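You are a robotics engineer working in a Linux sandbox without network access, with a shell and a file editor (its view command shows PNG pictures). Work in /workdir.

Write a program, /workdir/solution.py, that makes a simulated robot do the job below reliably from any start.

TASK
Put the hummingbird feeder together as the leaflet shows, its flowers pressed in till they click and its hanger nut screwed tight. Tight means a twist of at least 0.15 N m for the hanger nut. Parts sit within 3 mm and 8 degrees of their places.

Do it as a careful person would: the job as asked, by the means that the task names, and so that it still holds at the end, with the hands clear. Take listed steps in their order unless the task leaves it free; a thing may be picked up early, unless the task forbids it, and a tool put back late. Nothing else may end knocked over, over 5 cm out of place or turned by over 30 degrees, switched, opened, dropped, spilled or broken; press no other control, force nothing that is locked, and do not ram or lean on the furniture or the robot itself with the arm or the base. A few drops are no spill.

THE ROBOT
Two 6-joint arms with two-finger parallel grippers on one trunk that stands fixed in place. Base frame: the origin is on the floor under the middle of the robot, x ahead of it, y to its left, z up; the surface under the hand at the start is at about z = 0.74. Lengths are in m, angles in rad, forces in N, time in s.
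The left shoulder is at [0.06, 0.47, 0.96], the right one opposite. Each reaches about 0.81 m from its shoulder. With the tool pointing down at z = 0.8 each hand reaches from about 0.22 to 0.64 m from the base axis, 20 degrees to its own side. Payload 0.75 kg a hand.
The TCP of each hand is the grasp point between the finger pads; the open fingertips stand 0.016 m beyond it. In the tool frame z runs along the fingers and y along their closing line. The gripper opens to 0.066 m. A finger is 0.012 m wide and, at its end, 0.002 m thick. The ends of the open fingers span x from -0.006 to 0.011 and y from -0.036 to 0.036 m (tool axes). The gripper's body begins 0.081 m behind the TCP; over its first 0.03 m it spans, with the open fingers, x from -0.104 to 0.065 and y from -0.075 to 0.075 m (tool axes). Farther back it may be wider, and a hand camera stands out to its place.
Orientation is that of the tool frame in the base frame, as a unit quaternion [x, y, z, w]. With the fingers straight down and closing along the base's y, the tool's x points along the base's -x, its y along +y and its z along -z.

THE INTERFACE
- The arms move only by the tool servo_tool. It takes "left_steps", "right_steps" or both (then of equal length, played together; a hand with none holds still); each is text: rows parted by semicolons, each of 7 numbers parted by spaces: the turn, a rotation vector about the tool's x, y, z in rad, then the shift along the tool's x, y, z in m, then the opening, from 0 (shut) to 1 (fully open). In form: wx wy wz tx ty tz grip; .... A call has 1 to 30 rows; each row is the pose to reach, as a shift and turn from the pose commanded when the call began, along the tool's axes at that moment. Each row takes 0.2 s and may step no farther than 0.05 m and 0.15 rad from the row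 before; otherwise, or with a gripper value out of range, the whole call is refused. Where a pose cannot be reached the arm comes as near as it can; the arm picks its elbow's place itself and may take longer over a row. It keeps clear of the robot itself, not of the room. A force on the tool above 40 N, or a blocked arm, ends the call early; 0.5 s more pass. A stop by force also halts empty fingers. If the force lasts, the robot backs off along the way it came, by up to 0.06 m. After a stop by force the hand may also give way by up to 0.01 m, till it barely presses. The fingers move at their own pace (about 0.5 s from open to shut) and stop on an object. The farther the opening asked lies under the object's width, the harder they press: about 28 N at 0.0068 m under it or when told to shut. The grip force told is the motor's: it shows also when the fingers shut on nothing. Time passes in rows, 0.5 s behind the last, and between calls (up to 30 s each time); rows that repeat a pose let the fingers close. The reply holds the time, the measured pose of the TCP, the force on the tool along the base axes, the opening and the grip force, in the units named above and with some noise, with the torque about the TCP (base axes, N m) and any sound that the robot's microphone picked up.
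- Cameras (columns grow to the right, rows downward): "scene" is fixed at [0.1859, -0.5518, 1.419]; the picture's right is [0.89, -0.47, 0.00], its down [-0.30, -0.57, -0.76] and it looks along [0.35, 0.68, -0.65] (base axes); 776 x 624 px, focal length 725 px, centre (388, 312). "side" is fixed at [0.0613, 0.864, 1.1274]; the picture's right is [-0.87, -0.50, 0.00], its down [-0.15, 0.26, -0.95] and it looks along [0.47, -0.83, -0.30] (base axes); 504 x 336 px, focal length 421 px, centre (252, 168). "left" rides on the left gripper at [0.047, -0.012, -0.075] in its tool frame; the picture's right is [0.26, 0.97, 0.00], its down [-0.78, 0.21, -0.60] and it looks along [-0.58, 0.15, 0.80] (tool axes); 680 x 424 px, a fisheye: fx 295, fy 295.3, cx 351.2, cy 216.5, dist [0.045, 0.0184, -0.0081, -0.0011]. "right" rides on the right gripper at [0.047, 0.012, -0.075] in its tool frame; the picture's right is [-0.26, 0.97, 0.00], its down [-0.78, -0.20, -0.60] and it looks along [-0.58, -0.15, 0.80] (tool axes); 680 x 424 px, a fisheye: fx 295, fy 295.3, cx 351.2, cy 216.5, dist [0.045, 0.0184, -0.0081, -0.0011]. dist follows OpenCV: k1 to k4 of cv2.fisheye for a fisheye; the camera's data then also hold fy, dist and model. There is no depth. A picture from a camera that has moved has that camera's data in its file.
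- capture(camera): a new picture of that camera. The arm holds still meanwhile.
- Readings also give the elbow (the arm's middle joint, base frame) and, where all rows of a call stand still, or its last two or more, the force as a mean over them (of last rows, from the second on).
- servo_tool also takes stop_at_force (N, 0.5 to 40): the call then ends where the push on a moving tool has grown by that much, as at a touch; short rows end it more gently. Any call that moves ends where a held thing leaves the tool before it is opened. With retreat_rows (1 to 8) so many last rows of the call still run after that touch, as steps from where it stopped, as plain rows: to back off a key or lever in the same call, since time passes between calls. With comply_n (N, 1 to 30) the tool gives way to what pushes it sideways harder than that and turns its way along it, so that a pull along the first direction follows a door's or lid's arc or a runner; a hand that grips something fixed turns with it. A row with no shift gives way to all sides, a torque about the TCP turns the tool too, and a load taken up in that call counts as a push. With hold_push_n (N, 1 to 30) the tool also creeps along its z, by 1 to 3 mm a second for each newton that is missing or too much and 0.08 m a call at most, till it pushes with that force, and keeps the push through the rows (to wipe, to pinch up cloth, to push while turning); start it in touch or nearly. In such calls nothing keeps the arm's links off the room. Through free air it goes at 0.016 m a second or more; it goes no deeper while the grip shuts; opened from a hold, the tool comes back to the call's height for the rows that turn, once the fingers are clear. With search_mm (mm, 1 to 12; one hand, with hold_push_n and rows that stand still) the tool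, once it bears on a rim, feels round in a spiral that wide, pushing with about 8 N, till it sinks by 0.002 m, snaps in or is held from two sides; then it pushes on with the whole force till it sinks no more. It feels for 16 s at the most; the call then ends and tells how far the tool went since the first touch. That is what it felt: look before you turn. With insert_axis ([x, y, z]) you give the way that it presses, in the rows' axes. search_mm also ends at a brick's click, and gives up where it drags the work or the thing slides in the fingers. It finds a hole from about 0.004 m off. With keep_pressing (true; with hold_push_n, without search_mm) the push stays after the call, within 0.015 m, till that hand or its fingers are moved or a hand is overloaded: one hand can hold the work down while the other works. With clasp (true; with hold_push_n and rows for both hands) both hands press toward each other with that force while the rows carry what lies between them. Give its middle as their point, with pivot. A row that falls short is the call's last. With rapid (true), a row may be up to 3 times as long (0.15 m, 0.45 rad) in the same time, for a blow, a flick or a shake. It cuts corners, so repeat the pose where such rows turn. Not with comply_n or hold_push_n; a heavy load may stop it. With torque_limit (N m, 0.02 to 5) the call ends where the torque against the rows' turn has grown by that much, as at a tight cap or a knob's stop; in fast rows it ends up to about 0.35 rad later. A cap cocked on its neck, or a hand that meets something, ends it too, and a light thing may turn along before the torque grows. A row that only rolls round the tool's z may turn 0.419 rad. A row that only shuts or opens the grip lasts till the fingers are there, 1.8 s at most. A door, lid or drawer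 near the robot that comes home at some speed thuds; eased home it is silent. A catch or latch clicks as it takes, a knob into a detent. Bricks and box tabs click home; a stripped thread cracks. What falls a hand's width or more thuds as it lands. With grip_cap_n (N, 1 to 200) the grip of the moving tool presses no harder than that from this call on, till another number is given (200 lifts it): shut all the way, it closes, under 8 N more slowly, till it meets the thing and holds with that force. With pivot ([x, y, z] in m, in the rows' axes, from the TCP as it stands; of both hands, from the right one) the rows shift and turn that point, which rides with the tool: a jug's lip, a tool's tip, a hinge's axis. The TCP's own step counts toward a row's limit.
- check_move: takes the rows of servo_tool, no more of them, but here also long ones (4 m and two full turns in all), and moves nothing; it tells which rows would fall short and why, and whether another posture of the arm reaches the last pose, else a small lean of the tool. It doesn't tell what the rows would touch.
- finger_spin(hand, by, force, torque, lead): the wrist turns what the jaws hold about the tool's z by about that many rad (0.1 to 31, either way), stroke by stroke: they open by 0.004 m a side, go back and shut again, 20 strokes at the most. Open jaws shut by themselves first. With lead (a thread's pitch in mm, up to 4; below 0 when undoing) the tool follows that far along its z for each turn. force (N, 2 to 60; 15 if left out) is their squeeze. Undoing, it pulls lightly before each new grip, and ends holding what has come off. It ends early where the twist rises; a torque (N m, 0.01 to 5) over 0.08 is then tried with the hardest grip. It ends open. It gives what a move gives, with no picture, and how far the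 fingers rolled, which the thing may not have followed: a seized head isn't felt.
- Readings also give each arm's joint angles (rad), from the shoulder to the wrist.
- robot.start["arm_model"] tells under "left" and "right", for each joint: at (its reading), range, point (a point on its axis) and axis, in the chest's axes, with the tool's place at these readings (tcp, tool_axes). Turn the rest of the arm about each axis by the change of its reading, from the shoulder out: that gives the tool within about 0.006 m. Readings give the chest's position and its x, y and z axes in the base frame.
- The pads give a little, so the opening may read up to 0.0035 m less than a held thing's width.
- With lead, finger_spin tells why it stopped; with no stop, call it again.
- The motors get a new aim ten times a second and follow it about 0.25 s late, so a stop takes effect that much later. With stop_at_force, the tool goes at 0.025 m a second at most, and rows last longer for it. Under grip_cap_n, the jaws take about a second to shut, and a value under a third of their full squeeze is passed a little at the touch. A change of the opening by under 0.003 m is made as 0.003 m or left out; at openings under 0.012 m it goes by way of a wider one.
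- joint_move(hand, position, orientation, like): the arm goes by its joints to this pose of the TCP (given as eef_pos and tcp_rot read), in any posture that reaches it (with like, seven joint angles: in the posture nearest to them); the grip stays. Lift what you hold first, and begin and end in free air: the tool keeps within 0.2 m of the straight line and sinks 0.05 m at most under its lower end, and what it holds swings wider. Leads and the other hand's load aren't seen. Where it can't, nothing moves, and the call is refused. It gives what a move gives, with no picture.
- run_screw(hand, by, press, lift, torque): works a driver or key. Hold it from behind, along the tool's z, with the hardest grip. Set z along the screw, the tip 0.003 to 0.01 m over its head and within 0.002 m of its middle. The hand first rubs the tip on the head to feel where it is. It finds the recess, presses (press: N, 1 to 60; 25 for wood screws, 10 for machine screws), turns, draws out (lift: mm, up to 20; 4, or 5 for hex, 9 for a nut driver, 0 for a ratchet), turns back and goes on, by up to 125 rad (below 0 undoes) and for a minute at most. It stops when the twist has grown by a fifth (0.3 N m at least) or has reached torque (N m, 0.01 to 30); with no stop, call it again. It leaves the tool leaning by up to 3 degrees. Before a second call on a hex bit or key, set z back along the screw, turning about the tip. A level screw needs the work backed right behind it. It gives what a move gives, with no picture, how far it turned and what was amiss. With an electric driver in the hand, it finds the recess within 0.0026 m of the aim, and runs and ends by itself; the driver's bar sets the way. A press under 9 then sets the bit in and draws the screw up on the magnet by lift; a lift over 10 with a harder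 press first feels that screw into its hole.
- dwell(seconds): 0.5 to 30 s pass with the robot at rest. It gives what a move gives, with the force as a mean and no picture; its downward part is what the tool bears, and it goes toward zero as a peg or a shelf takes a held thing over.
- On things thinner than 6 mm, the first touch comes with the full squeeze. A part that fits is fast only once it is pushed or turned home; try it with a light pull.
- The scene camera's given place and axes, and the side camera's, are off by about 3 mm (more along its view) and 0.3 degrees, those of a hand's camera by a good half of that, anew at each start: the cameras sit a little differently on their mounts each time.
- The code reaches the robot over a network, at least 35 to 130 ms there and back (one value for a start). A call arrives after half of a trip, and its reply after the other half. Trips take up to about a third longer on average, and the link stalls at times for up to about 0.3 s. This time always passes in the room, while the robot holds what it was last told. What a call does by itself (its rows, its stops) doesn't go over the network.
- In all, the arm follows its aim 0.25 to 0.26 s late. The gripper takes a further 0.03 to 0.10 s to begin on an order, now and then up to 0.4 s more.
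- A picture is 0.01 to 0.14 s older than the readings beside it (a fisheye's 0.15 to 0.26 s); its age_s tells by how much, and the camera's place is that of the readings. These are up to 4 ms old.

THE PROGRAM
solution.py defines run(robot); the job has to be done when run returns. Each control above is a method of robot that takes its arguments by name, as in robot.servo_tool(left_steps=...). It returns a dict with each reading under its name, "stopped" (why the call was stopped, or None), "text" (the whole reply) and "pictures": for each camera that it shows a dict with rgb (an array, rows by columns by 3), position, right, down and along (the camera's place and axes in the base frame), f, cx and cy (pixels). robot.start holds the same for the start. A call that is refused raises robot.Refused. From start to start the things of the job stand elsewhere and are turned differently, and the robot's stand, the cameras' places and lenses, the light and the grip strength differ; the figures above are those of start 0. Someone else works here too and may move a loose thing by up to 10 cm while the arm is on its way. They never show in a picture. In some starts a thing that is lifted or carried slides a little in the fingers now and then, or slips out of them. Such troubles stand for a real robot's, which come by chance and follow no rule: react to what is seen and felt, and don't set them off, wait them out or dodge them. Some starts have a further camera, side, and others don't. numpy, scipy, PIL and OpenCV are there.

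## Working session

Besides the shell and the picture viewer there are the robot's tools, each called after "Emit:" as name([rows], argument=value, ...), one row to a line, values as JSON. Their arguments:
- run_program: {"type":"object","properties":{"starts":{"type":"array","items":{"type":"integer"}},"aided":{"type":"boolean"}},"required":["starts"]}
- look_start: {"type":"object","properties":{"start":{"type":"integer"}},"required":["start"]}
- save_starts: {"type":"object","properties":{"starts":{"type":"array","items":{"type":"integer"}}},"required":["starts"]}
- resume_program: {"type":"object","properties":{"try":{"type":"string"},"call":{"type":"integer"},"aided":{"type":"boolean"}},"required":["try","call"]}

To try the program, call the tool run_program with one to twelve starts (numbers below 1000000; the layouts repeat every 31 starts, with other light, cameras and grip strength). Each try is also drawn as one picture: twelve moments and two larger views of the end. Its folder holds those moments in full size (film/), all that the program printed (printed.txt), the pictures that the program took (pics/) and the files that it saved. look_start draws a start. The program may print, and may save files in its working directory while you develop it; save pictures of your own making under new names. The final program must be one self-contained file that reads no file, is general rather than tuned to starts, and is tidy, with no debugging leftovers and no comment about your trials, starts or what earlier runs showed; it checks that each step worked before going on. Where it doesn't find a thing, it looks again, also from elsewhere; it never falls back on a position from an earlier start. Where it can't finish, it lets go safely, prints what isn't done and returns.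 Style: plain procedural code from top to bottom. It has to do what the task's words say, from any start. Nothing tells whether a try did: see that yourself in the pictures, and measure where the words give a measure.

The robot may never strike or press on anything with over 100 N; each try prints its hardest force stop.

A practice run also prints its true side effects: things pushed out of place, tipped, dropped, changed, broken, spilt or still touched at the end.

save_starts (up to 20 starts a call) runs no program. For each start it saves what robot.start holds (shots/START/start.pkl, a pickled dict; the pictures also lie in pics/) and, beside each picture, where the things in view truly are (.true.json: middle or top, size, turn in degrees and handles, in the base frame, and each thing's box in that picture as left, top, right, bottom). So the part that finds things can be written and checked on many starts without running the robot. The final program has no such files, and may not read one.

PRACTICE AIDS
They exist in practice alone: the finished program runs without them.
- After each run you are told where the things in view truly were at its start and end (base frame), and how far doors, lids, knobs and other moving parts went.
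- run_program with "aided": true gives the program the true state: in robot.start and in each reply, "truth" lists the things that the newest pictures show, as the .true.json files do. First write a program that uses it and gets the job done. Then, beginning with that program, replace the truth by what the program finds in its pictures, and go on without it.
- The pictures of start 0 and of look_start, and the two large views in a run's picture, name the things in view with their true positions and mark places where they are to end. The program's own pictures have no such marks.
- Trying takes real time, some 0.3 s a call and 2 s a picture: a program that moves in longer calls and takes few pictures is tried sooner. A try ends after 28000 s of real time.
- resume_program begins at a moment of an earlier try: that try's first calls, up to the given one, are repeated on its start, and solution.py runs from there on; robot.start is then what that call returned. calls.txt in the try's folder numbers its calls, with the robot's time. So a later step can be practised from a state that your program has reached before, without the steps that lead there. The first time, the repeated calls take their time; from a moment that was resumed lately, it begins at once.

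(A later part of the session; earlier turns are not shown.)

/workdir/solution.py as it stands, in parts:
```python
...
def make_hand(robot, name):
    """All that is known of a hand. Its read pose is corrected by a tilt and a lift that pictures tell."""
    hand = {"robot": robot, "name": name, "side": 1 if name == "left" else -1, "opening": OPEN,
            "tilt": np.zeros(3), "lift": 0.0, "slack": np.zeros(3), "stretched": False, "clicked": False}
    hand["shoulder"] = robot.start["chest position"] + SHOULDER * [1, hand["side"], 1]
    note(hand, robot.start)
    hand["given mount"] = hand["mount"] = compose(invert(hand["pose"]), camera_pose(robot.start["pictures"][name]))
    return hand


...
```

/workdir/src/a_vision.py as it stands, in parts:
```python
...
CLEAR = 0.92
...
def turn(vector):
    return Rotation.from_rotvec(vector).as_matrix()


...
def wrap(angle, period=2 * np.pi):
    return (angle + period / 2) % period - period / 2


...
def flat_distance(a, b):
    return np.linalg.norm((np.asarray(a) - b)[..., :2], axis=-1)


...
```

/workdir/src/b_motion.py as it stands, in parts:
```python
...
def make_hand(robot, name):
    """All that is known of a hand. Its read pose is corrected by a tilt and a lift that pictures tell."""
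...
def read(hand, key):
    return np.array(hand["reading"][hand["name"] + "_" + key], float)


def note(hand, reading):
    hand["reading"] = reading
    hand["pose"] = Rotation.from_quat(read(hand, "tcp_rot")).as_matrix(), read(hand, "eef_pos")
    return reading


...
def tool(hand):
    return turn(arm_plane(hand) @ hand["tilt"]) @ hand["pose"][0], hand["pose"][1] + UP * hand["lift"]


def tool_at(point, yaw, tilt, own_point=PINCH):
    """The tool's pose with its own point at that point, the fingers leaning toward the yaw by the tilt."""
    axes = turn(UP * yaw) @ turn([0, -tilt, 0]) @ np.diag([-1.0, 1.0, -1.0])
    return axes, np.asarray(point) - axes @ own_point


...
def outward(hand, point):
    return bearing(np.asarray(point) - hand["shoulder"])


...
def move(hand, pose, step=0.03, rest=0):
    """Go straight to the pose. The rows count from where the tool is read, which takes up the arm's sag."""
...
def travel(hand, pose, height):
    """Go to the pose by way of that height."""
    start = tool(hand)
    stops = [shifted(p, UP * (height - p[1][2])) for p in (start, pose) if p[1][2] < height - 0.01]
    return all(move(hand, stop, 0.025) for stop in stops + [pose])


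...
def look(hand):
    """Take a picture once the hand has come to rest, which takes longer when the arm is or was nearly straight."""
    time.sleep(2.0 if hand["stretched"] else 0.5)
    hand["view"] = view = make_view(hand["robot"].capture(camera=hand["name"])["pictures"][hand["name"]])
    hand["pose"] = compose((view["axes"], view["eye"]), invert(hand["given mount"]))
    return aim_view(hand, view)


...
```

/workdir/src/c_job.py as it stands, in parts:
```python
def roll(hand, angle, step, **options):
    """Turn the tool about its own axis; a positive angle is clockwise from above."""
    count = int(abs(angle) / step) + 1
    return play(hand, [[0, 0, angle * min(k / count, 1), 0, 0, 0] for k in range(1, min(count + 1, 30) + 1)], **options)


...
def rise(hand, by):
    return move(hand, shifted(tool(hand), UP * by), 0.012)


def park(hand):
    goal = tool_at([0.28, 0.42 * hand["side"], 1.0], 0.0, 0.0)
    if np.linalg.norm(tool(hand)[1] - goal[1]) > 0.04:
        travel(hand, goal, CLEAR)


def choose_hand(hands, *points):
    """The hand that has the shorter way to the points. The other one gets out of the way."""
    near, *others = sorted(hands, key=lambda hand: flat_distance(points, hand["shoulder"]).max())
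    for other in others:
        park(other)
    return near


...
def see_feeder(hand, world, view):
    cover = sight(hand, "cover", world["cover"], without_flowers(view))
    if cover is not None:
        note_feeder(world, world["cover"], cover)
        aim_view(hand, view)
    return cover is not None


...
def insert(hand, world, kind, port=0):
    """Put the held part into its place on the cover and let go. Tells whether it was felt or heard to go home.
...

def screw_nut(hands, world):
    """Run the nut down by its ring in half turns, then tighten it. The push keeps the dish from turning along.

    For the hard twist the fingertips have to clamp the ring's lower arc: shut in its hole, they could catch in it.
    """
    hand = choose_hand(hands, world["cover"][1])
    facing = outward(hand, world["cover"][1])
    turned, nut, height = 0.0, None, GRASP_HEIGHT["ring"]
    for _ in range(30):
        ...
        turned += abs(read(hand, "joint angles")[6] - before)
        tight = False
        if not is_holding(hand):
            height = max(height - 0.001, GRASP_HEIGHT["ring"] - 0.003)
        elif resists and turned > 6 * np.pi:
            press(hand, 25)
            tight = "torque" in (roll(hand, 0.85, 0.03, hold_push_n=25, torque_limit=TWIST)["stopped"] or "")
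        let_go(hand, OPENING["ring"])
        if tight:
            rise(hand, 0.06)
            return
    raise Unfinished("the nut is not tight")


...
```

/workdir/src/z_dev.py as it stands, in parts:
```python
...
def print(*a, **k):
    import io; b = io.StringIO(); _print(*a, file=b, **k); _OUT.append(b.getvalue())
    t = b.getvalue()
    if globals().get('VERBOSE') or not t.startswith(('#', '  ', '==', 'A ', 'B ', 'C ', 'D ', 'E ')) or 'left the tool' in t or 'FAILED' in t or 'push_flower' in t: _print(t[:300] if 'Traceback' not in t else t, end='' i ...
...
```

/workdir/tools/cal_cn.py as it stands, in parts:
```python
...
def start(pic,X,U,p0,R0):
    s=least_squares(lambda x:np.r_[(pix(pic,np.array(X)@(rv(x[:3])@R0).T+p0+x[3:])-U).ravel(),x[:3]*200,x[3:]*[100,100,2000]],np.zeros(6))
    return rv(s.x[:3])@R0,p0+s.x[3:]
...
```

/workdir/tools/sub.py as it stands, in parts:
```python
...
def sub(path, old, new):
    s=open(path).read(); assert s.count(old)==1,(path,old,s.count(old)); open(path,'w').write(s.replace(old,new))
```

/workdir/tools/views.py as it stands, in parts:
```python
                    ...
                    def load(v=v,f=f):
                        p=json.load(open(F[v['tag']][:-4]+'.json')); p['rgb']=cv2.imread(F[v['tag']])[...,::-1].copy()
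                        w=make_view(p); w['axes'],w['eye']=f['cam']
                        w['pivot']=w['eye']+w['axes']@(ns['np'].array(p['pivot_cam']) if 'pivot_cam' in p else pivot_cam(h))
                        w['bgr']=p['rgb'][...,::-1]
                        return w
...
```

```bash
cd /workdir; ls runs/065_start176; timeout 60 python3 - </dev/null <<'E'
print("x")
E
cat > /tmp/j.py <<'E'
import pickle,sys,numpy as np
L=pickle.load(open(sys.argv[1]+'/log.pkl','rb'))
print(type(L),len(L))
print(L[0].keys() if isinstance(L[0],dict) else L[0][:2])
E
timeout 60 python3 /tmp/j.py runs/065_start176 </dev/null; tail -n 150 runs/065_start176/dev.txt | cut -c1-200 | head -n 10; sed -n 1,75p src/a_vision.py
```

```text
calls.txt
dev.txt
film
film.png
fit_cover.pkl
fit_on_rodcup.pkl
fit_on_rodnut.pkl
fits.pkl
log.pkl
pics
printed.txt
solution.py
survey.pkl
x
<class 'list'> 1146
('start', {})
   [939 servo_tool] right hand out of reach, approached as far as the arm can: row 1 (row 1: joint 4, 6 at its end (1 is at the shoulder); short by 0.006 m and 0.105 rad)
   [940 servo_tool] right hand out of reach, approached as far as the arm can: row 1 (row 1: joint 4, 6 at its end (1 is at the shoulder); short by 0.006 m and 0.105 rad)
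   [941 servo_tool] right hand out of reach, approached as far as the arm can: row 1 (row 1: joint 4, 6 at its end (1 is at the shoulder); short by 0.014 m and 0.105 rad)
   [942 servo_tool] right hand out of reach, approached as far as the arm can: row 1 (row 1: joint 4, 6 at its end (1 is at the shoulder); short by 0.014 m and 0.105 rad)
   [943 servo_tool] right hand out of reach, approached as far as the arm can: row 1 (row 1: joint 4, 6 at its end (1 is at the shoulder); short by 0.013 m and 0.105 rad)
   [944 servo_tool] right hand out of reach, approached as far as the arm can: row 1 (row 1: joint 4, 6 at its end (1 is at the shoulder); short by 0.006 m and 0.105 rad)
   [945 servo_tool] right hand out of reach, approached as far as the arm can: row 1 (row 1: joint 4, 6 at its end (1 is at the shoulder); short by 0.006 m and 0.105 rad)
   [946 servo_tool] right hand out of reach, approached as far as the arm can: row 1 (row 1: joint 4, 6 at its end (1 is at the shoulder); short by 0.013 m and 0.105 rad)
   [947 servo_tool] right hand out of reach, approached as far as the arm can: row 1 (row 1: joint 4, 6 at its end (1 is at the shoulder); short by 0.005 m and 0.105 rad)
   [948 servo_tool] right hand out of reach, approached as far as the arm can: row 1 (row 1: joint 4, 6 at its end (1 is at the shoulder); short by 0.015 m and 0.105 rad)
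"""Assemble the hummingbird feeder: cover, five flowers, ant moat cup, hanger nut.

The arms' readings are some degrees off, so every part is measured in pictures by
fitting its outline, and each hand is steered by what a hand camera sees.
Lengths are in m and angles in rad. A pose is (rotation matrix, position); a part's
origin lies on its axis, at its foot.
"""
import time

import cv2
import numpy as np
from scipy.ndimage import gaussian_filter1d
from scipy.spatial.transform import Rotation

UP = np.array([0.0, 0.0, 1.0])
DEG = np.pi / 180
FIFTH = 2 * np.pi / 5

# The table, the robot's plinth along its near edge, the height at which the hands cross it, and where they search it.
TABLE = 0.74
TABLE_X = (0.17, 0.80)
TABLE_Y = (-0.50, 0.62)
PLINTH = np.array([0.17, 0.0, 0.80])
CLEAR = 0.92
SPOTS = [np.array([x, y, TABLE]) for x in (0.2, 0.33, 0.44, 0.55) for y in (-0.33, -0.12, 0.12, 0.35)]

# The sizes of the parts.
ROD_TOP = 0.098
PORT_RADIUS = 0.0548
PORT_TOP = 0.0142
SLOT_PITCH = 0.047
SLOT_FLOOR = 0.009
FLOWER_TOP = 0.024
FLOWER_RIM = 0.0225
FLOWER_BARREL = 0.0089
FLOWER_MIDDLE = UP * 0.016
NUT_RADIUS = 0.0129
NUT_BODY = 0.016
RADIUS = {"dish": 0.079, "cover": 0.103, "holder": 0.122, "cup": 0.025, "nut": 0.016, "flower": 0.013}
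YAW_PERIOD = {"cover": FIFTH, "flower": FIFTH, "nut": np.pi}

# The share of its outline that a picture has to show for a part to be recognised.
LEAST = {"dish": 0.3, "cover": 0.3, "holder": 0.42, "cup": 0.42, "nut": 0.42, "flower": 0.42, "free flower": 0.25}

# The cover's height on the dish. Over the cover: where a part is seated, and where it touches if it misses.
# How far off a part may come down and still go in.
COVER_SEAT = 0.027
SEAT = {"flower": 0.006, "cup": 0.030, "nut": 0.064}
TOUCH = {"flower": PORT_TOP, "cup": ROD_TOP - COVER_SEAT, "nut": ROD_TOP - COVER_SEAT}
PLAY = {"cover": 0.004, "flower": 0.0014, "cup": 0.002, "nut": 0.0025}

# The tilts at which a loose flower rests, and the slant of the fingers that take one from its side.
LYING = 76 * DEG
RESTS = np.array([0.0, LYING, np.pi])
SLANT = 50 * DEG

# How the parts are gripped, and the twist that tightens the nut (N m).
GRASP_HEIGHT = {"dish": 0.075, "cover": 0.024, "flower": 0.0245, "cup": 0.017, "nut": 0.012, "ring": 0.0275}
GRASP_TILT = {"dish": 0.0, "cover": 0.0, "flower": 0.15, "cup": 0.15, "nut": 0.1}
OPEN = 0.066
OPENING = {"dish": OPEN, "cover": OPEN, "flower": 0.042, "free flower": 0.042, "cup": OPEN, "nut": 0.06, "ring": 0.042}
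WIDTHS = {"dish": (0.002, 0.008), "cover": (0.023, 0.037), "flower": (0.017, 0.029), "free flower": (0.011, 0.029),
          "cup": (0.038, 0.056), "nut": (0.02, 0.032)}
TWIST = 0.29

# The arms: the left shoulder's place on the chest, the span from there to the wrist when straight, how far off a part
# can be grasped, half the friction's dead band in the three big joints, and an upward force beyond friction (N).
SHOULDER = np.array([0.06, 0.47, 0.0])
SPAN = 0.606
REACH = 0.795
DEAD_BAND = np.array([0.003, 0.011, 0.005])
BEARING = 10.0

# Points of the tool, and a row that stands still.
PINCH = np.array([0.003, 0.0, 0.009])
```

```bash
cd /workdir; grep -n "^F" runs/065_start*/dev.txt | cut -c1-220 | head -70; cat > /tmp/j.py <<'E'
import pickle,sys,numpy as np
np.set_printoptions(precision=2,suppress=True,linewidth=200)
L=pickle.load(open(sys.argv[1]+'/log.pkl','rb'))
print(L[0][2]['arm_model']['right'])
last=None
for i,(k,a,e) in enumerate(L):
    if 'right_joint angles' not in e: continue
    j=np.array(e['right_joint angles'])
    s=(abs(j[4])>1.57, np.sign(j[5]))
    if s!=last: print(i,k,j,np.array(e['right_eef_pos']),len(a.get('right_steps','').split(';')))
    last=s
E
for s in runs/065_start*; do echo $s; timeout 60 python3 /tmp/j.py $s </dev/null | cut -c1-1500; done
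```

```text
runs/065_start120/dev.txt:22:F#105 grasp cup True d0.675 tilt 58/57 w46.0 F[-4.  -4.6  3.4] joints [ 0.7  1.   0.   1.3 -3.   0.2  3. ]
runs/065_start120/dev.txt:25:F put far cup [ 745.5 -322.3  762.3] joints [ 0.3  1.   0.   1.2 -1.7  0.2  1.6]
runs/065_start120/dev.txt:64:F#165 grasp cup True d0.743 tilt 45/45 w46.2 F[-6.6 -0.6  2. ] joints [ 0.2  1.2  0.   0.6 -0.1  0.5  0. ]
runs/065_start120/dev.txt:65:F#176 aside joints [ 0.4  0.3  0.   2.3 -1.4  0.7  2.3]
runs/065_start120/dev.txt:68:F#190 grasp cup True d0.391 tilt 5/5 w46.9 F[-5.7 -1.2  2.2] joints [ 0.1  0.5  0.   2.  -0.2  0.6  0.7]
runs/065_start120/dev.txt:75:F cup on
runs/065_start120/dev.txt:116:F#262 grasp nut False d0.519 tilt 58/41 w60.4 F[-2.2 -1.3  2.4] joints [ 0.6  0.4  0.   2.1 -0.8  0.   0.8]
runs/065_start120/dev.txt:117:F put far nut [ 498.7 -180.5  740.4] joints [ 0.6  0.4  0.   2.1 -0.8  0.   0.8]
runs/065_start120/dev.txt:120:F#278 grasp nut True d0.520 tilt 8/7 w25.0 F[-1.4 -0.6  0.4] joints [ 0.6  0.8  0.   1.4  0.   0.9 -0.7]
runs/065_start120/dev.txt:127:F nut on
runs/065_start120/dev.txt:158:F tight
runs/065_start120/dev.txt:161:F#535 cycle h27.5 w3.5>8.4 g22 turn 0.84 stop False off [ 2.4 -0.3  2.2] sc 0.80
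runs/065_start120/dev.txt:165:F#552 cycle h27.5 w3.4>3.4 g23 turn 0.23 stop True off [ 0.1 -0.5  1.9] sc 0.86
runs/065_start120/dev.txt:169:F#570 cycle h27.5 w3.4>3.4 g22 turn 0.25 stop True off [-0.  -0.4  2.6] sc 0.87
runs/065_start120/dev.txt:173:F#588 cycle h27.5 w3.3>3.3 g22 turn 0.31 stop True off [ 1.1 -0.1  3. ] sc 0.79
runs/065_start120/dev.txt:177:F#610 cycle h31.5 w3.4>3.4 g22 turn 0.32 stop True off [-1.2  0.2  3.1] sc 0.80
runs/065_start120/dev.txt:181:F#630 cycle h31.5 w3.5>3.4 g22 turn 0.33 stop True off [0.3 0.7 3. ] sc 0.76
runs/065_start120/dev.txt:185:F#648 cycle h31.5 w3.4>3.4 g22 turn 0.13 stop True off [-0.6 -2.2  2.8] sc 0.77
runs/065_start120/dev.txt:189:F#667 cycle h31.5 w0.1>0.1 g22 turn 0.05 stop True off [ 4.7 -2.8  6.2] sc 0.81
runs/065_start120/dev.txt:193:F#684 cycle h31.5 w0.1>0.2 g22 turn 0.41 stop True off [ 3.7 -5.3  6.1] sc 0.80
runs/065_start120/dev.txt:197:F#701 cycle h31.5 w0.5>0.4 g16 turn 0.02 stop True off [4.2 4.8 5.9] sc 0.75
runs/065_start130/dev.txt:28:F#112 grasp cup False d0.640 tilt 58/59 w65.9 F[-2.8 -2.5  4.8] joints [ 0.6  0.9  0.   1.5 -3.   0.2  3. ]
runs/065_start176/dev.txt:37:F#131 grasp cup True d0.692 tilt 58/57 w46.0 F[-3.8 -3.5  3.7] joints [ 0.7  1.   0.   1.2 -2.9  0.1  2.9]
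runs/065_start176/dev.txt:62:F put far cup [637.6 -54.7 775.8] joints [ 0.6  1.   0.   1.1 -3.1 -0.   3.1]
runs/065_start176/dev.txt:101:F#206 grasp cup False d0.749 tilt 48/48 w65.9 F[-10.6  -7.4   2.1] joints [ 0.6  1.   0.   1.  -3.1 -0.3  3.1]
runs/065_start176/dev.txt:143:F#251 grasp cup True d0.748 tilt 48/49 w46.0 F[5.8 5.  0.4] joints [ 0.6  1.2  0.   0.7 -3.1 -0.4  3.1]
runs/065_start176/dev.txt:172:F#289 aside joints [ 0.4  0.3  0.   2.4 -1.7  0.7  2.6]
runs/065_start176/dev.txt:175:F#303 grasp cup True d0.401 tilt 3/2 w46.8 F[-7.7 -0.9  3.6] joints [ 0.1  0.5  0.   1.9 -0.   0.7  0.4]
runs/065_start176/dev.txt:182:F cup on
runs/065_start176/dev.txt:185:F#344 grasp nut True d0.573 tilt 58/54 w25.7 F[0.9 1.  0.6] joints [ 0.5  0.8  0.   1.9  0.  -0.4 -0.1]
runs/065_start176/dev.txt:209:F put far nut [641.6 -68.5 770.9] joints [ 0.6  1.   0.   1.1  2.6 -0.1 -2.6]
runs/065_start176/dev.txt:251:F#419 grasp nut True d0.755 tilt 50/50 w25.0 F[ 4.6  2.6 -0.2] joints [ 0.6  1.2  0.   0.7  3.1 -0.4 -3.1]
runs/065_start176/dev.txt:252:F#430 aside joints [ 0.4  0.3  0.   2.4  1.2 -0.6 -0.6]
runs/065_start176/dev.txt:259:F#446 grasp nut True d0.400 tilt 0/3 w25.7 F[-2.2  0.7  4.1] joints [ 0.1  0.5  0.   1.9  3.1 -0.7 -2.7]
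runs/065_start176/dev.txt:346:F nut on
runs/065_start176/dev.txt:737:F unfinished the nut is not tight
runs/065_start120
{'at': [0.69324, 0.07173, 0.0, 1.55736, 0.00035, 1.53188, 0.68749], 'range': [[-3.05433, 3.05433], [-1.81514, 1.22173], [0.0, 0.0], [0.03491, 3.10669], [-3.05433, 3.05433], [-1.8326, 2.19911], [-3.05433, 3.05433]], 'point': [[0.06, -0.47, -0.0481], [0.06, -0.47, 0.0], [0.06, -0.47, 0.0], [0.1222, -0.4183, 0.295], [0.2758, -0.2907, 0.2833], [0.3526, -0.2269, 0.2775], [0.351, -0.2282, 0.1727]], 'axis': [[0.0, 0.0, 1.0], [-0.6391, 0.7691, 0.0], [0.0, 0.0, 0.0], [-0.6391, 0.7691, 0.0], [0.7678, 0.638, -0.0583], [-0.6391, 0.7692, 0.0004], [-0.0151, -0.0121, -0.9998]], 'slides': [False, False, False, False, False, False, False], 'tcp': [0.3496, -0.2293, 0.0778], 'tool_axes': [[-0.9999, -0.0048, 0.0144], [-0.005, 0.9999, -0.012], [-0.0143, -0.0121, -0.9998]]}
0 start [0.69 0.07 0.   1.56 0.   1.53 0.69] [ 0.35 -0.23  1.04] 1
100 servo_tool [ 0.65  0.96  0.    1.33 -2.93  0.15  2.93] [ 0.6  -0.07  0.78] 8
108 servo_tool [ 0.21  1.07  0.    0.84 -3.08 -0.23  3.08] [ 0.79 -0.31  0.85] 13
120 servo_tool [ 0.27  1.01  0.    1.17 -1.67  0.17  1.55] [ 0.74 -0.32  0.79] 4
121 servo_tool [ 0.27  0.76  0.    1.2  -0.69  0.28  0.57] [ 0.73 -0.32  0.91] 6
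169 servo_tool [ 0.43  0.49  0.    2.25 -1.61  0.72  2.55] [ 0.46 -0.43  0.78] 2
176 servo_tool [ 0.44  0.33  0.    2.27 -1.43  0.73  2.3 ] [ 0.45 -0.43  0.83] 5
runs/065_start130
{'at': [0.70127, 0.10367, 0.0, 1.45665, -0.00052, 1.60396, 0.69708], 'range': [[-3.05433, 3.05433], [-1.81514, 1.22173], [0.0, 0.0], [0.03491, 3.10669], [-3.05433, 3.05433], [-1.8326, 2.19911], [-3.05433, 3.05433]], 'point': [[0.06, -0.47, -0.048], [0.06, -0.47, 0.0], [0.06, -0.47, 0.0], [0.129, -0.4118, 0.2922], [0.2818, -0.2827, 0.2943], [0.3582, -0.2182, 0.2954], [0.3564, -0.2198, 0.1907]], 'axis': [[0.0, 0.0, 1.0], [-0.6452, 0.764, 0.0], [0.0, 0.0, 0.0], [-0.6452, 0.764, 0.0], [0.764, 0.6452, 0.0105], [-0.6452, 0.764, -0.0005], [-0.0169, -0.0149, -0.9997]], 'slides': [False, False, False, False, False, False, False], 'tcp': [0.3549, -0.2212, 0.0957], 'tool_axes': [[-0.9999, -0.0033, 0.0162], [-0.0035, 0.9999, -0.0149], [-0.0161, -0.0149, -0.9998]]}
0 start [0.7  0.1  0.   1.46 0.   1.6  0.7 ] [ 0.35 -0.22  1.06] 1
110 servo_tool [ 0.63  0.86  0.    1.52 -3.04  0.28  3.01] [ 0.59 -0.1   0.79] 9
runs/065_start176
{'at': [0.73234, 0.22061, 0.0, 1.42838, 0.00087, 1.51529, 0.72728], 'range': [[-3.05433, 3.05433], [-1.81514, 1.22173], [0.0, 0.0], [0.03491, 3.10669], [-3.05433, 3.05433], [-1.8326, 2.19911], [-3.05433, 3.05433]], 'point': [[0.06, -0.47, -0.048], [0.06, -0.47, 0.0], [0.06, -0.47, 0.0], [0.152, -0.3872, 0.2797], [0.3003, -0.2539, 0.2641], [0.3744, -0.1873, 0.2562], [0.3726, -0.1888, 0.1515]], 'axis': [[0.0, 0.0, 1.0], [-0.6686, 0.7436, 0.0], [0.0, 0.0, 0.0], [-0.6686, 0.7436, 0.0], [0.7413, 0.6666, -0.0782], [-0.6686, 0.7437, 0.0008], [-0.0175, -0.0147, -0.9997]], 'slides': [False, False, False, False, False, False, False], 'tcp': [0.371, -0.1902, 0.0565], 'tool_axes': [[-0.9999, -0.0042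, 0.0168], [-0.0044, 0.9999, -0.0146], [-0.0167, -0.0146, -0.9998]]}
0 start [0.73 0.22 0.   1.43 0.   1.51 0.73] [ 0.37 -0.19  1.02] 1
121 servo_tool [ 0.68  0.99  0.    1.24 -2.88  0.12  2.88] [ 0.6  -0.04  0.78] 5
139 servo_tool [ 0.63  1.22  0.    0.69 -3.08 -0.24  3.04] [ 0.67 -0.02  0.8 ] 12
281 servo_tool [ 0.42  0.41  0.    2.35 -1.87  0.7   2.75] [ 0.45 -0.43  0.8 ] 28
290 servo_tool [ 0.53  0.16  0.    2.43 -1.52  0.73  2.42] [ 0.42 -0.41  0.86] 4
326 servo_tool [ 0.46  0.56  0.    2.11  0.05 -0.51 -0.07] [ 0.52 -0.25  0.81] 8
348 servo_tool [ 0.61  1.23  0.    0.67  3.02 -0.31 -3.04] [ 0.68 -0.05  0.79] 6
422 servo_tool [ 0.36  0.45  0.    2.41  1.03 -0.67 -0.38] [ 0.45 -0.44  0.78] 6
432 servo_tool [ 0.48 -0.09  0.    2.47  1.77 -0.65 -1.19] [ 0.41 -0.42  0.92] 3
```

```bash
cd /workdir; cat > /tmp/e1.py <<'E'
import sys; sys.path.insert(0,'tools')
from sub import *
sub(C, '''def park(hand):
    goal = tool_at([0.28, 0.42 * hand["side"], 1.0], 0.0, 0.0)
    if np.linalg.norm(tool(hand)[1] - goal[1]) > 0.04:
        travel(hand, goal, CLEAR)
''', '''def is_flipped(hand):
    """A wrist that passes its straight posture may come out turned over, close to the ends of its joints."""
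    forearm_roll, bend = read(hand, "joint angles")[4:6]
    return bend < 0 or abs(forearm_roll) > 2


def park(hand):
    """Take the hand to the side, with its wrist the right way round."""
    robot, goal = hand["robot"], tool_at([0.28, 0.42 * hand["side"], 1.0], 0.0, 0.0)
    if np.linalg.norm(tool(hand)[1] - goal[1]) > 0.04:
        travel(hand, goal, CLEAR)
    if is_flipped(hand):
        note(hand, robot.joint_move(hand=hand["name"], position=goal[1].tolist(),
                                    orientation=Rotation.from_matrix(goal[0]).as_quat().tolist(),
                                    like=list(map(float, robot.start[hand["name"] + "_joint angles"]))))
''')
sub(C, '''    near, *others = sorted(hands, key=lambda hand: flat_distance(points, hand["shoulder"]).max())
    for other in others:
        park(other)
    return near
''', '''    near = min(hands, key=lambda hand: flat_distance(points, hand["shoulder"]).max())
    for hand in hands:
        if hand is not near or is_flipped(hand):
            park(hand)
    return near
''')
sub(C, '''def screw_nut(hands, world):''', '''def leave_ring(hand, world):
    """Turn the open fingers back and rise. Tells whether the feeder has stayed behind; if not, the hand goes back."""
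    roll(hand, -0.5, 0.25)
    low = tool(hand)
    rise(hand, 0.06)
    if see_feeder(hand, world, look(hand)):
        return True
    move(hand, low, 0.01)
    return False


def screw_nut(hands, world):''')
sub(C, '''        if tight:
            rise(hand, 0.06)
            return
''', '''        if tight and leave_ring(hand, world):
            return
''')
E
timeout 60 python3 /tmp/e1.py </dev/null
cat > exp/e_flip.py <<'E'


def run(robot):
    hands = [make_hand(robot, name) for name in ("left", "right")]
    for hand in hands:
        park(hand)
        print('F parked', hand['name'], np.round(read(hand, 'joint angles'), 2).tolist())
        for sign in (1, -1):
            j = read(hand, 'joint angles')
            like = [j[0], j[1], 0.0, j[3], 3.0 * sign, -j[5], float(wrap(j[6] + np.pi))]
            pose = tool_at([0.46, 0.44 * hand['side'], 0.92], outward(hand, [0.46, 0.44 * hand['side'], 0.92]) + 0.5 * sign, 0.0)
            pose = (turn([0.15 * sign, 0, 0]) @ pose[0], pose[1])
            try:
                r = note(hand, robot.joint_move(hand=hand['name'], position=pose[1].tolist(), orientation=Rotation.from_matrix(pose[0]).as_quat().tolist(), like=[float(v) for v in like]))
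                print('F flipped', np.round(read(hand, 'joint angles'), 2).tolist(), r['text'][-200:].replace('\n', '|'))
            except robot.Refused as e:
                print('F refused A', e)
            try:
                choose_hand([hand], [0.4, 0, 0.74])
                print('F restored', np.round(read(hand, 'joint angles'), 2).tolist(), tool(hand)[1] * 1e3, hand['reading']['clock'])
            except robot.Refused as e:
                print('F refused B', e, np.round(read(hand, 'joint angles'), 2).tolist())
E
./build.sh src/c_job.py exp/e_flip.py; timeout 60 python3 -c "import solution" </dev/null
```

```text
1728 solution.py
```

Emit:
run_program(starts=[176])

```text
start 176: the program ran to its end; ended at 21 s after 8 calls; force stops 0; side effects: none; picture: runs/066_start176/film.png
truly, at the start (base frame, m): feeder dish middle [0.479, 0.095, 0.789], turned -101.0 degrees; feeder cover middle [0.402, 0.327, 0.755], turned -83.0 degrees; ant moat cup middle [0.605, -0.048, 0.754], turned -101.0 degrees; flower port middle [0.467, -0.097, 0.761], turned -83.0 degrees; flower port middle [0.473, -0.144, 0.761], turned -83.0 degrees; flower port middle [0.479, -0.19, 0.761], turned -83.0 degrees; flower port middle [0.485, -0.237, 0.761], turned -83.0 degrees; flower port middle [0.491, -0.284, 0.761], turned -83.0 degrees; hanger nut middle [0.573, -0.23, 0.766], turned -56.0 degrees; flower holder middle [0.479, -0.19, 0.749], turned -83.0 degrees
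truly, at the end (base frame, m): feeder dish middle [0.479, 0.095, 0.789], turned -101.0 degrees; feeder cover middle [0.402, 0.327, 0.755], turned -83.0 degrees; ant moat cup middle [0.605, -0.048, 0.754], turned -101.0 degrees; flower port middle [0.467, -0.097, 0.761], turned -83.0 degrees; flower port middle [0.473, -0.144, 0.761], turned -83.0 degrees; flower port middle [0.479, -0.19, 0.761], turned -83.0 degrees; flower port middle [0.485, -0.237, 0.761], turned -83.0 degrees; flower port middle [0.491, -0.284, 0.761], turned -83.0 degrees; hanger nut middle [0.573, -0.23, 0.766], turned -56.0 degrees; flower holder middle [0.479, -0.19, 0.749], turned -83.0 degrees
F parked left [0.21, -0.42, 0.0, 2.15, 0.01, 1.4, 0.21]
F flipped [0.15, 0.24, 0.0, 1.73, 2.98, -1.22, -2.52] t_joint angles: [0.733, 0.222, 0.0, 1.428, 0.0, 1.517, 0.728]|right_elbow: [0.1521, -0.387, 1.24]|chest position: [-0.0, 0.0001, 0.9601]|chest axes: [[1.0, 0.0, 0.0], [0.0, 1.0, 0.0], [0.0, 0.0, 1.0]]
F restored [0.22, -0.42, 0.0, 2.17, 0.0, 1.41, 0.21] [ 278.6  419.4 1003.6] 14.0
F flipped [0.01, 0.23, 0.0, 1.75, 0.16, 1.19, -0.63] t_joint angles: [0.733, 0.222, 0.0, 1.428, 0.0, 1.517, 0.728]|right_elbow: [0.1521, -0.387, 1.24]|chest position: [-0.0, 0.0001, 0.9601]|chest axes: [[1.0, 0.0, 0.0], [0.0, 1.0, 0.0], [0.0, 0.0, 1.0]]
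F restored [0.01, 0.23, 0.0, 1.75, 0.16, 1.19, -0.63] [455.6 437.7 921.8] 15.5
F parked right [0.21, -0.42, 0.0, 2.15, 0.01, 1.4, 0.21]
F flipped [0.01, 0.23, 0.0, 1.76, 0.16, 1.19, -0.62] int angles: [0.007, 0.227, 0.0, 1.756, 0.157, 1.19, -0.621]|right_elbow: [0.1852, -0.4691, 1.239]|chest position: [-0.0, 0.0001, 0.9601]|chest axes: [[1.0, 0.0, 0.0], [0.0, 1.0, 0.0], [0.0, 0.0, 1.0]]
F restored [0.01, 0.23, 0.0, 1.76, 0.16, 1.19, -0.62] [ 455.4 -437.8  921.7] 19.7
F flipped [0.14, 0.24, 0.0, 1.73, -0.15, 1.22, 0.62] joint angles: [0.14, 0.244, 0.0, 1.73, -0.154, 1.216, 0.621]|right_elbow: [0.1891, -0.452, 1.237]|chest position: [-0.0, 0.0001, 0.9601]|chest axes: [[1.0, 0.0, 0.0], [0.0, 1.0, 0.0], [0.0, 0.0, 1.0]]
F restored [0.14, 0.24, 0.0, 1.73, -0.15, 1.22, 0.62] [ 457.7 -442.9  921.2] 21.4
```

```bash
cd /workdir; cat > /tmp/e2.py <<'E'
import sys; sys.path.insert(0,'tools')
from sub import *
s=open('src/c_job.py').read()
a=s.index('def is_flipped(hand):'); b=s.index('def choose_hand(')
s=s[:a]+'''def park(hand):
    """Take the hand to the side. Gives its pose there."""
    goal = tool_at([0.28, 0.42 * hand["side"], 1.0], 0.0, 0.0)
    if np.linalg.norm(tool(hand)[1] - goal[1]) > 0.04:
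        travel(hand, goal, CLEAR)
    return goal


def right_wrist(hand):
    """A wrist that has passed its straight posture may be turned over, near the ends of its joints. Turn it back."""
    robot, name = hand["robot"], hand["name"]
    forearm_roll, bend = read(hand, "joint angles")[4:6]
    if bend < 0 or abs(forearm_roll) > 2:
        axes, position = park(hand)
        orientation, like = Rotation.from_matrix(axes).as_quat().tolist(), list(robot.start[name + "_joint angles"])
        note(hand, robot.joint_move(hand=name, position=position.tolist(), orientation=orientation, like=like))


'''.replace('right_wrist','restore_wrist').replace('list(robot.start[name + "_joint angles"])','hand["posture"]')+s[b:]
open('src/c_job.py','w').write(s)
sub(C, '''    near = min(hands, key=lambda hand: flat_distance(points, hand["shoulder"]).max())
    for hand in hands:
        if hand is not near or is_flipped(hand):
            park(hand)
    return near
''', '''    near, *others = sorted(hands, key=lambda hand: flat_distance(points, hand["shoulder"]).max())
    for other in others:
        park(other)
    restore_wrist(near)
    return near
''')
sub(B, '''    note(hand, robot.start)
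''', '''    note(hand, robot.start)
    hand["posture"] = read(hand, "joint angles").tolist()
''')
E
timeout 60 python3 /tmp/e2.py </dev/null; sed -n 20,55p src/c_job.py; ./build.sh final; timeout 60 python3 /tmp/lint.py </dev/null; awk 'length>120' solution.py; timeout 60 python3 -c "import solution" </dev/null; grep -n "choose_hand(" solution.py; cp solution.py final_067.py; rm -rf src_067; cp -r src src_067
```

```text
def rise(hand, by):
    return move(hand, shifted(tool(hand), UP * by), 0.012)


def park(hand):
    """Take the hand to the side. Gives its pose there."""
    goal = tool_at([0.28, 0.42 * hand["side"], 1.0], 0.0, 0.0)
    if np.linalg.norm(tool(hand)[1] - goal[1]) > 0.04:
        travel(hand, goal, CLEAR)
    return goal


def restore_wrist(hand):
    """A wrist that has passed its straight posture may be turned over, near the ends of its joints. Turn it back."""
    robot, name = hand["robot"], hand["name"]
    forearm_roll, bend = read(hand, "joint angles")[4:6]
    if bend < 0 or abs(forearm_roll) > 2:
        axes, position = park(hand)
        orientation, like = Rotation.from_matrix(axes).as_quat().tolist(), hand["posture"]
        note(hand, robot.joint_move(hand=name, position=position.tolist(), orientation=orientation, like=like))


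def choose_hand(hands, *points):
    """The hand that has the shorter way to the points. The other one gets out of the way."""
    near, *others = sorted(hands, key=lambda hand: flat_distance(points, hand["shoulder"]).max())
    for other in others:
        park(other)
    restore_wrist(near)
    return near


# ---------------------------------------------------------------- finding the parts

def foot_height(world, kind):
    return TABLE + {"flower": SLOT_FLOOR, "cover": COVER_SEAT * world["covered"]}.get(kind, 0.0)

1582 solution.py
unused globals {'run'}
120
796:def choose_hand(hands, *points):
827:        hand = choose_hand(hands, spot)
844:            hand = choose_hand(hands, aim, *targets)
1129:        found = strays(choose_hand(hands, spot), world, spot * [1, 1, 0] + UP * (TABLE + 0.015), 0.17, 0.22)
1132:            hand = choose_hand(hands, worker["shoulder"] if is_handy else middle)
1202:    worker, near = choose_hand(hands, seat), world["cover"][1]
1541:    hand = choose_hand(hands, world["cover"][1])
```

Emit:
run_program(starts=[180,181,182,183,184,185,186,187,188,189])

```text
start 180: the program ran to its end; ended at 818 s after 512 calls; force stops 0; side effects: none; picture: runs/067_start180/film.png
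truly, at the start (base frame, m): feeder dish middle [0.467, 0.128, 0.789], turned -99.0 degrees; feeder cover middle [0.589, 0.364, 0.755], turned -75.0 degrees; ant moat cup middle [0.578, -0.139, 0.754], turned -126.0 degrees; flower port middle [0.401, -0.044, 0.761], turned -115.0 degrees; flower port middle [0.381, -0.087, 0.761], turned -115.0 degrees; flower port middle [0.361, -0.129, 0.761], turned -115.0 degrees; flower port middle [0.341, -0.172, 0.761], turned -115.0 degrees; flower port middle [0.321, -0.215, 0.761], turned -115.0 degrees; hanger nut middle [0.545, -0.239, 0.766], turned -64.0 degrees; flower holder middle [0.361, -0.129, 0.749], turned -115.0 degrees
truly, at the end (base frame, m): feeder dish middle [0.318, 0.089, 0.789], turned -116.0 degrees; feeder cover middle [0.317, 0.09, 0.782], turned -123.0 degrees; ant moat cup middle [0.317, 0.09, 0.811], turned -103.0 degrees; flower port middle [0.332, 0.142, 0.784], turned -53.0 degrees; flower port middle [0.371, 0.093, 0.784], turned -52.0 degrees; flower port middle [0.272, 0.12, 0.784], turned -51.0 degrees; flower port middle [0.336, 0.039, 0.784], turned -49.0 degrees; flower port middle [0.275, 0.056, 0.784], turned -53.0 degrees; hanger nut middle [0.318, 0.089, 0.852], turned -14.0 degrees; flower holder middle [0.355, -0.133, 0.749], turned -114.0 degrees
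The feeder is put together.

start 181: the program ran to its end; ended at 906 s after 412 calls; force stops 0; side effects: hb flower on the floor; picture: runs/067_start181/film.png
truly, at the start (base frame, m): feeder dish middle [0.479, 0.125, 0.789], turned -73.0 degrees; feeder cover middle [0.439, 0.379, 0.755], turned -101.0 degrees; ant moat cup middle [0.572, -0.141, 0.754], turned -104.0 degrees; flower port middle [0.445, -0.058, 0.761], turned -76.0 degrees; flower port middle [0.456, -0.103, 0.761], turned -76.0 degrees; flower port middle [0.468, -0.149, 0.761], turned -76.0 degrees; flower port middle [0.48, -0.194, 0.761], turned -76.0 degrees; flower port middle [0.492, -0.24, 0.761], turned -76.0 degrees; hanger nut middle [0.665, -0.194, 0.766], turned -102.0 degrees; flower holder middle [0.468, -0.149, 0.749], turned -76.0 degrees
truly, at the end (base frame, m): feeder dish middle [0.322, 0.036, 0.789], turned -91.0 degrees; feeder cover middle [0.322, 0.035, 0.782], turned -150.0 degrees; ant moat cup middle [0.572, -0.141, 0.754], turned -104.0 degrees; flower port middle [0.358, 0.076, 0.784], turned -80.0 degrees; flower port middle [0.295, 0.082, 0.784], turned -78.0 degrees; flower port middle [0.371, 0.014, 0.784], turned -78.0 degrees; flower port middle [0.231, -0.166, 0.012], turned -105.0 degrees; flower port middle [0.269, 0.024, 0.784], turned -7.0 degrees; hanger nut middle [0.665, -0.194, 0.766], turned -102.0 degrees; flower holder middle [0.466, -0.152, 0.749], turned -75.0 degrees
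Stopped: the flower was not found standing on the table. Not done: pressing the flowers in, fitting the moat cup, setting the nut on the rod, tightening it.

start 182: the program ran to its end; ended at 862 s after 582 calls; force stops 0; side effects: none; picture: runs/067_start182/film.png
truly, at the start (base frame, m): feeder dish middle [0.519, 0.103, 0.789], turned -61.0 degrees; feeder cover middle [0.501, 0.379, 0.755], turned -124.0 degrees; ant moat cup middle [0.606, -0.079, 0.754], turned -96.0 degrees; flower port middle [0.419, -0.079, 0.761], turned -123.0 degrees; flower port middle [0.394, -0.119, 0.761], turned -123.0 degrees; flower port middle [0.368, -0.158, 0.761], turned -123.0 degrees; flower port middle [0.343, -0.198, 0.761], turned -123.0 degrees; flower port middle [0.317, -0.237, 0.761], turned -123.0 degrees; hanger nut middle [0.49, -0.186, 0.766], turned -77.0 degrees; flower holder middle [0.368, -0.158, 0.749], turned -123.0 degrees
truly, at the end (base frame, m): feeder dish middle [0.315, 0.016, 0.789], turned -70.0 degrees; feeder cover middle [0.315, 0.016, 0.782], turned -165.0 degrees; ant moat cup middle [0.315, 0.016, 0.811], turned -110.0 degrees; flower port middle [0.36, 0.045, 0.784], turned -94.0 degrees; flower port middle [0.301, 0.068, 0.784], turned -94.0 degrees; flower port middle [0.357, -0.018, 0.784], turned -91.0 degrees; flower port middle [0.261, 0.019, 0.784], turned -96.0 degrees; flower port middle [0.295, -0.034, 0.784], turned -95.0 degrees; hanger nut middle [0.315, 0.016, 0.852], turned -136.0 degrees; flower holder middle [0.365, -0.162, 0.749], turned -123.0 degrees
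The feeder is put together.

start 183: the program ran to its end; ended at 849 s after 571 calls; force stops 0; side effects: none; picture: runs/067_start183/film.png
truly, at the start (base frame, m): feeder dish middle [0.53, 0.129, 0.789], turned -106.0 degrees; feeder cover middle [0.469, 0.378, 0.755], turned -105.0 degrees; ant moat cup middle [0.585, -0.079, 0.754], turned -111.0 degrees; flower port middle [0.45, -0.027, 0.761], turned -110.0 degrees; flower port middle [0.433, -0.071, 0.761], turned -110.0 degrees; flower port middle [0.417, -0.116, 0.761], turned -110.0 degrees; flower port middle [0.401, -0.16, 0.761], turned -110.0 degrees; flower port middle [0.384, -0.204, 0.761], turned -110.0 degrees; hanger nut middle [0.625, -0.163, 0.766], turned -95.0 degrees; flower holder middle [0.417, -0.116, 0.749], turned -110.0 degrees
truly, at the end (base frame, m): feeder dish middle [0.323, -0.012, 0.789], turned -111.0 degrees; feeder cover middle [0.323, -0.011, 0.782], turned -150.0 degrees; ant moat cup middle [0.323, -0.011, 0.811], turned -133.0 degrees; flower port middle [0.359, 0.029, 0.784], turned -76.0 degrees; flower port middle [0.296, 0.035, 0.784], turned -78.0 degrees; flower port middle [0.372, -0.033, 0.784], turned -76.0 degrees; flower port middle [0.27, -0.023, 0.784], turned -149.0 degrees; flower port middle [0.318, -0.065, 0.784], turned -76.0 degrees; hanger nut middle [0.323, -0.012, 0.852], turned -137.0 degrees; flower holder middle [0.413, -0.118, 0.749], turned -111.0 degrees
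The feeder is put together.

start 184: the program ran to its end; ended at 828 s after 539 calls; force stops 0; side effects: none; picture: runs/067_start184/film.png
truly, at the start (base frame, m): feeder dish middle [0.454, 0.103, 0.789], turned -89.0 degrees; feeder cover middle [0.458, 0.369, 0.755], turned -78.0 degrees; ant moat cup middle [0.613, -0.059, 0.754], turned -111.0 degrees; flower port middle [0.483, -0.086, 0.761], turned -90.0 degrees; flower port middle [0.483, -0.133, 0.761], turned -90.0 degrees; flower port middle [0.483, -0.18, 0.761], turned -90.0 degrees; flower port middle [0.483, -0.227, 0.761], turned -90.0 degrees; flower port middle [0.483, -0.274, 0.761], turned -90.0 degrees; hanger nut middle [0.602, -0.212, 0.766], turned -118.0 degrees; flower holder middle [0.483, -0.18, 0.749], turned -90.0 degrees
truly, at the end (base frame, m): feeder dish middle [0.318, 0.002, 0.789], turned -99.0 degrees; feeder cover middle [0.317, 0.001, 0.782], turned -122.0 degrees; ant moat cup middle [0.318, 0.001, 0.811], turned -131.0 degrees; flower port middle [0.33, 0.054, 0.784], turned -56.0 degrees; flower port middle [0.371, 0.005, 0.784], turned -52.0 degrees; flower port middle [0.271, 0.03, 0.784], turned -51.0 degrees; flower port middle [0.338, -0.049, 0.784], turned -48.0 degrees; flower port middle [0.276, -0.034, 0.784], turned -48.0 degrees; hanger nut middle [0.318, 0.002, 0.852], turned -141.0 degrees; flower holder middle [0.478, -0.184, 0.749], turned -90.0 degrees
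The feeder is put together.

start 185: the program ran to its end; ended at 798 s after 519 calls; force stops 0; side effects: none; picture: runs/067_start185/film.png
truly, at the start (base frame, m): feeder dish middle [0.49, 0.052, 0.789], turned -83.0 degrees; feeder cover middle [0.429, 0.359, 0.755], turned -112.0 degrees; ant moat cup middle [0.575, -0.097, 0.754], turned -99.0 degrees; flower port middle [0.407, -0.111, 0.761], turned -82.0 degrees; flower port middle [0.414, -0.158, 0.761], turned -82.0 degrees; flower port middle [0.42, -0.204, 0.761], turned -82.0 degrees; flower port middle [0.427, -0.251, 0.761], turned -82.0 degrees; flower port middle [0.434, -0.297, 0.761], turned -82.0 degrees; hanger nut middle [0.638, -0.177, 0.766], turned -103.0 degrees; flower holder middle [0.42, -0.204, 0.749], turned -82.0 degrees
truly, at the end (base frame, m): feeder dish middle [0.323, 0.031, 0.789], turned -88.0 degrees; feeder cover middle [0.322, 0.032, 0.782], turned -154.0 degrees; ant moat cup middle [0.322, 0.031, 0.811], turned -109.0 degrees; flower port middle [0.361, 0.069, 0.784], turned -10.0 degrees; flower port middle [0.299, 0.08, 0.784], turned -8.0 degrees; flower port middle [0.37, 0.006, 0.784], turned -81.0 degrees; flower port middle [0.269, 0.024, 0.784], turned -83.0 degrees; flower port middle [0.313, -0.022, 0.784], turned -75.0 degrees; hanger nut middle [0.323, 0.031, 0.852], turned -142.0 degrees; flower holder middle [0.419, -0.206, 0.749], turned -82.0 degrees
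The feeder is put together.

start 186: the program ran to its end; ended at 780 s after 525 calls; force stops 0; side effects: none; picture: runs/067_start186/film.png
truly, at the start (base frame, m): feeder dish middle [0.535, 0.095, 0.789], turned -121.0 degrees; feeder cover middle [0.42, 0.371, 0.755], turned -109.0 degrees; ant moat cup middle [0.571, -0.107, 0.754], turned -122.0 degrees; flower port middle [0.483, -0.061, 0.761], turned -92.0 degrees; flower port middle [0.481, -0.108, 0.761], turned -92.0 degrees; flower port middle [0.479, -0.155, 0.761], turned -92.0 degrees; flower port middle [0.477, -0.202, 0.761], turned -92.0 degrees; flower port middle [0.475, -0.249, 0.761], turned -92.0 degrees; hanger nut middle [0.583, -0.219, 0.766], turned -118.0 degrees; flower holder middle [0.479, -0.155, 0.749], turned -92.0 degrees
truly, at the end (base frame, m): feeder dish middle [0.318, -0.001, 0.789], turned -140.0 degrees; feeder cover middle [0.318, -0.001, 0.782], turned -161.0 degrees; ant moat cup middle [0.318, -0.001, 0.811], turned -130.0 degrees; flower port middle [0.361, 0.032, 0.784], turned -89.0 degrees; flower port middle [0.301, 0.05, 0.784], turned -86.0 degrees; flower port middle [0.362, -0.032, 0.784], turned -86.0 degrees; flower port middle [0.264, -0.002, 0.784], turned -90.0 degrees; flower port middle [0.302, -0.052, 0.784], turned -89.0 degrees; hanger nut middle [0.318, -0.001, 0.852], turned -154.0 degrees; flower holder middle [0.473, -0.16, 0.749], turned -93.0 degrees
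The feeder is put together.

start 187: the program ran to its end; ended at 837 s after 527 calls; force stops 0; side effects: none; picture: runs/067_start187/film.png
truly, at the start (base frame, m): feeder dish middle [0.468, 0.126, 0.789], turned -110.0 degrees; feeder cover middle [0.567, 0.369, 0.755], turned -90.0 degrees; ant moat cup middle [0.635, -0.069, 0.754], turned -54.0 degrees; flower port middle [0.334, -0.092, 0.761], turned -63.0 degrees; flower port middle [0.355, -0.134, 0.761], turned -63.0 degrees; flower port middle [0.376, -0.176, 0.761], turned -63.0 degrees; flower port middle [0.397, -0.218, 0.761], turned -63.0 degrees; flower port middle [0.418, -0.26, 0.761], turned -63.0 degrees; hanger nut middle [0.596, -0.224, 0.766], turned -60.0 degrees; flower holder middle [0.376, -0.176, 0.749], turned -63.0 degrees
truly, at the end (base frame, m): feeder dish middle [0.38, 0.054, 0.789], turned -122.0 degrees; feeder cover middle [0.38, 0.054, 0.782], turned -134.0 degrees; ant moat cup middle [0.38, 0.054, 0.811], turned -66.0 degrees; flower port middle [0.404, 0.102, 0.784], turned 8.0 degrees; flower port middle [0.433, 0.046, 0.784], turned 9.0 degrees; flower port middle [0.341, 0.092, 0.784], turned 9.0 degrees; flower port middle [0.389, 0.001, 0.784], turned -65.0 degrees; flower port middle [0.332, 0.029, 0.784], turned -62.0 degrees; hanger nut middle [0.38, 0.054, 0.852], turned -15.0 degrees; flower holder middle [0.372, -0.173, 0.749], turned -64.0 degrees
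The feeder is put together.

start 188: the program ran to its end; ended at 812 s after 522 calls; force stops 0; side effects: none; picture: runs/067_start188/film.png
truly, at the start (base frame, m): feeder dish middle [0.492, 0.105, 0.789], turned -61.0 degrees; feeder cover middle [0.45, 0.359, 0.755], turned -101.0 degrees; ant moat cup middle [0.626, -0.114, 0.754], turned -112.0 degrees; flower port middle [0.327, -0.088, 0.761], turned -61.0 degrees; flower port middle [0.35, -0.129, 0.761], turned -61.0 degrees; flower port middle [0.373, -0.17, 0.761], turned -61.0 degrees; flower port middle [0.396, -0.211, 0.761], turned -61.0 degrees; flower port middle [0.419, -0.252, 0.761], turned -61.0 degrees; hanger nut middle [0.489, -0.12, 0.766], turned -61.0 degrees; flower holder middle [0.373, -0.17, 0.749], turned -61.0 degrees
truly, at the end (base frame, m): feeder dish middle [0.318, 0.063, 0.789], turned -62.0 degrees; feeder cover middle [0.318, 0.062, 0.782], turned -142.0 degrees; ant moat cup middle [0.319, 0.062, 0.811], turned -115.0 degrees; flower port middle [0.348, 0.107, 0.784], turned 3.0 degrees; flower port middle [0.285, 0.104, 0.784], turned 2.0 degrees; flower port middle [0.37, 0.047, 0.784], turned 2.0 degrees; flower port middle [0.268, 0.043, 0.784], turned -72.0 degrees; flower port middle [0.321, 0.008, 0.784], turned -69.0 degrees; hanger nut middle [0.318, 0.063, 0.852], turned -21.0 degrees; flower holder middle [0.37, -0.172, 0.749], turned -61.0 degrees
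The feeder is put together.

start 189: the program ran to its end; ended at 838 s after 552 calls; force stops 0; side effects: none; picture: runs/067_start189/film.png
truly, at the start (base frame, m): feeder dish middle [0.526, 0.071, 0.789], turned -108.0 degrees; feeder cover middle [0.56, 0.303, 0.755], turned -92.0 degrees; ant moat cup middle [0.564, -0.151, 0.754], turned -101.0 degrees; flower port middle [0.478, -0.103, 0.761], turned -88.0 degrees; flower port middle [0.48, -0.15, 0.761], turned -88.0 degrees; flower port middle [0.481, -0.197, 0.761], turned -88.0 degrees; flower port middle [0.483, -0.244, 0.761], turned -88.0 degrees; flower port middle [0.484, -0.291, 0.761], turned -88.0 degrees; hanger nut middle [0.609, -0.221, 0.766], turned -91.0 degrees; flower holder middle [0.481, -0.197, 0.749], turned -88.0 degrees
truly, at the end (base frame, m): feeder dish middle [0.306, 0.075, 0.789], turned -126.0 degrees; feeder cover middle [0.306, 0.074, 0.782], turned -141.0 degrees; ant moat cup middle [0.306, 0.074, 0.811], turned -70.0 degrees; flower port middle [0.336, 0.119, 0.784], turned 2.0 degrees; flower port middle [0.272, 0.117, 0.784], turned -69.0 degrees; flower port middle [0.358, 0.06, 0.784], turned 4.0 degrees; flower port middle [0.255, 0.055, 0.784], turned -70.0 degrees; flower port middle [0.308, 0.02, 0.784], turned -69.0 degrees; hanger nut middle [0.306, 0.075, 0.852], turned -135.0 degrees; flower holder middle [0.479, -0.199, 0.749], turned -88.0 degrees
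The feeder is put together.
```

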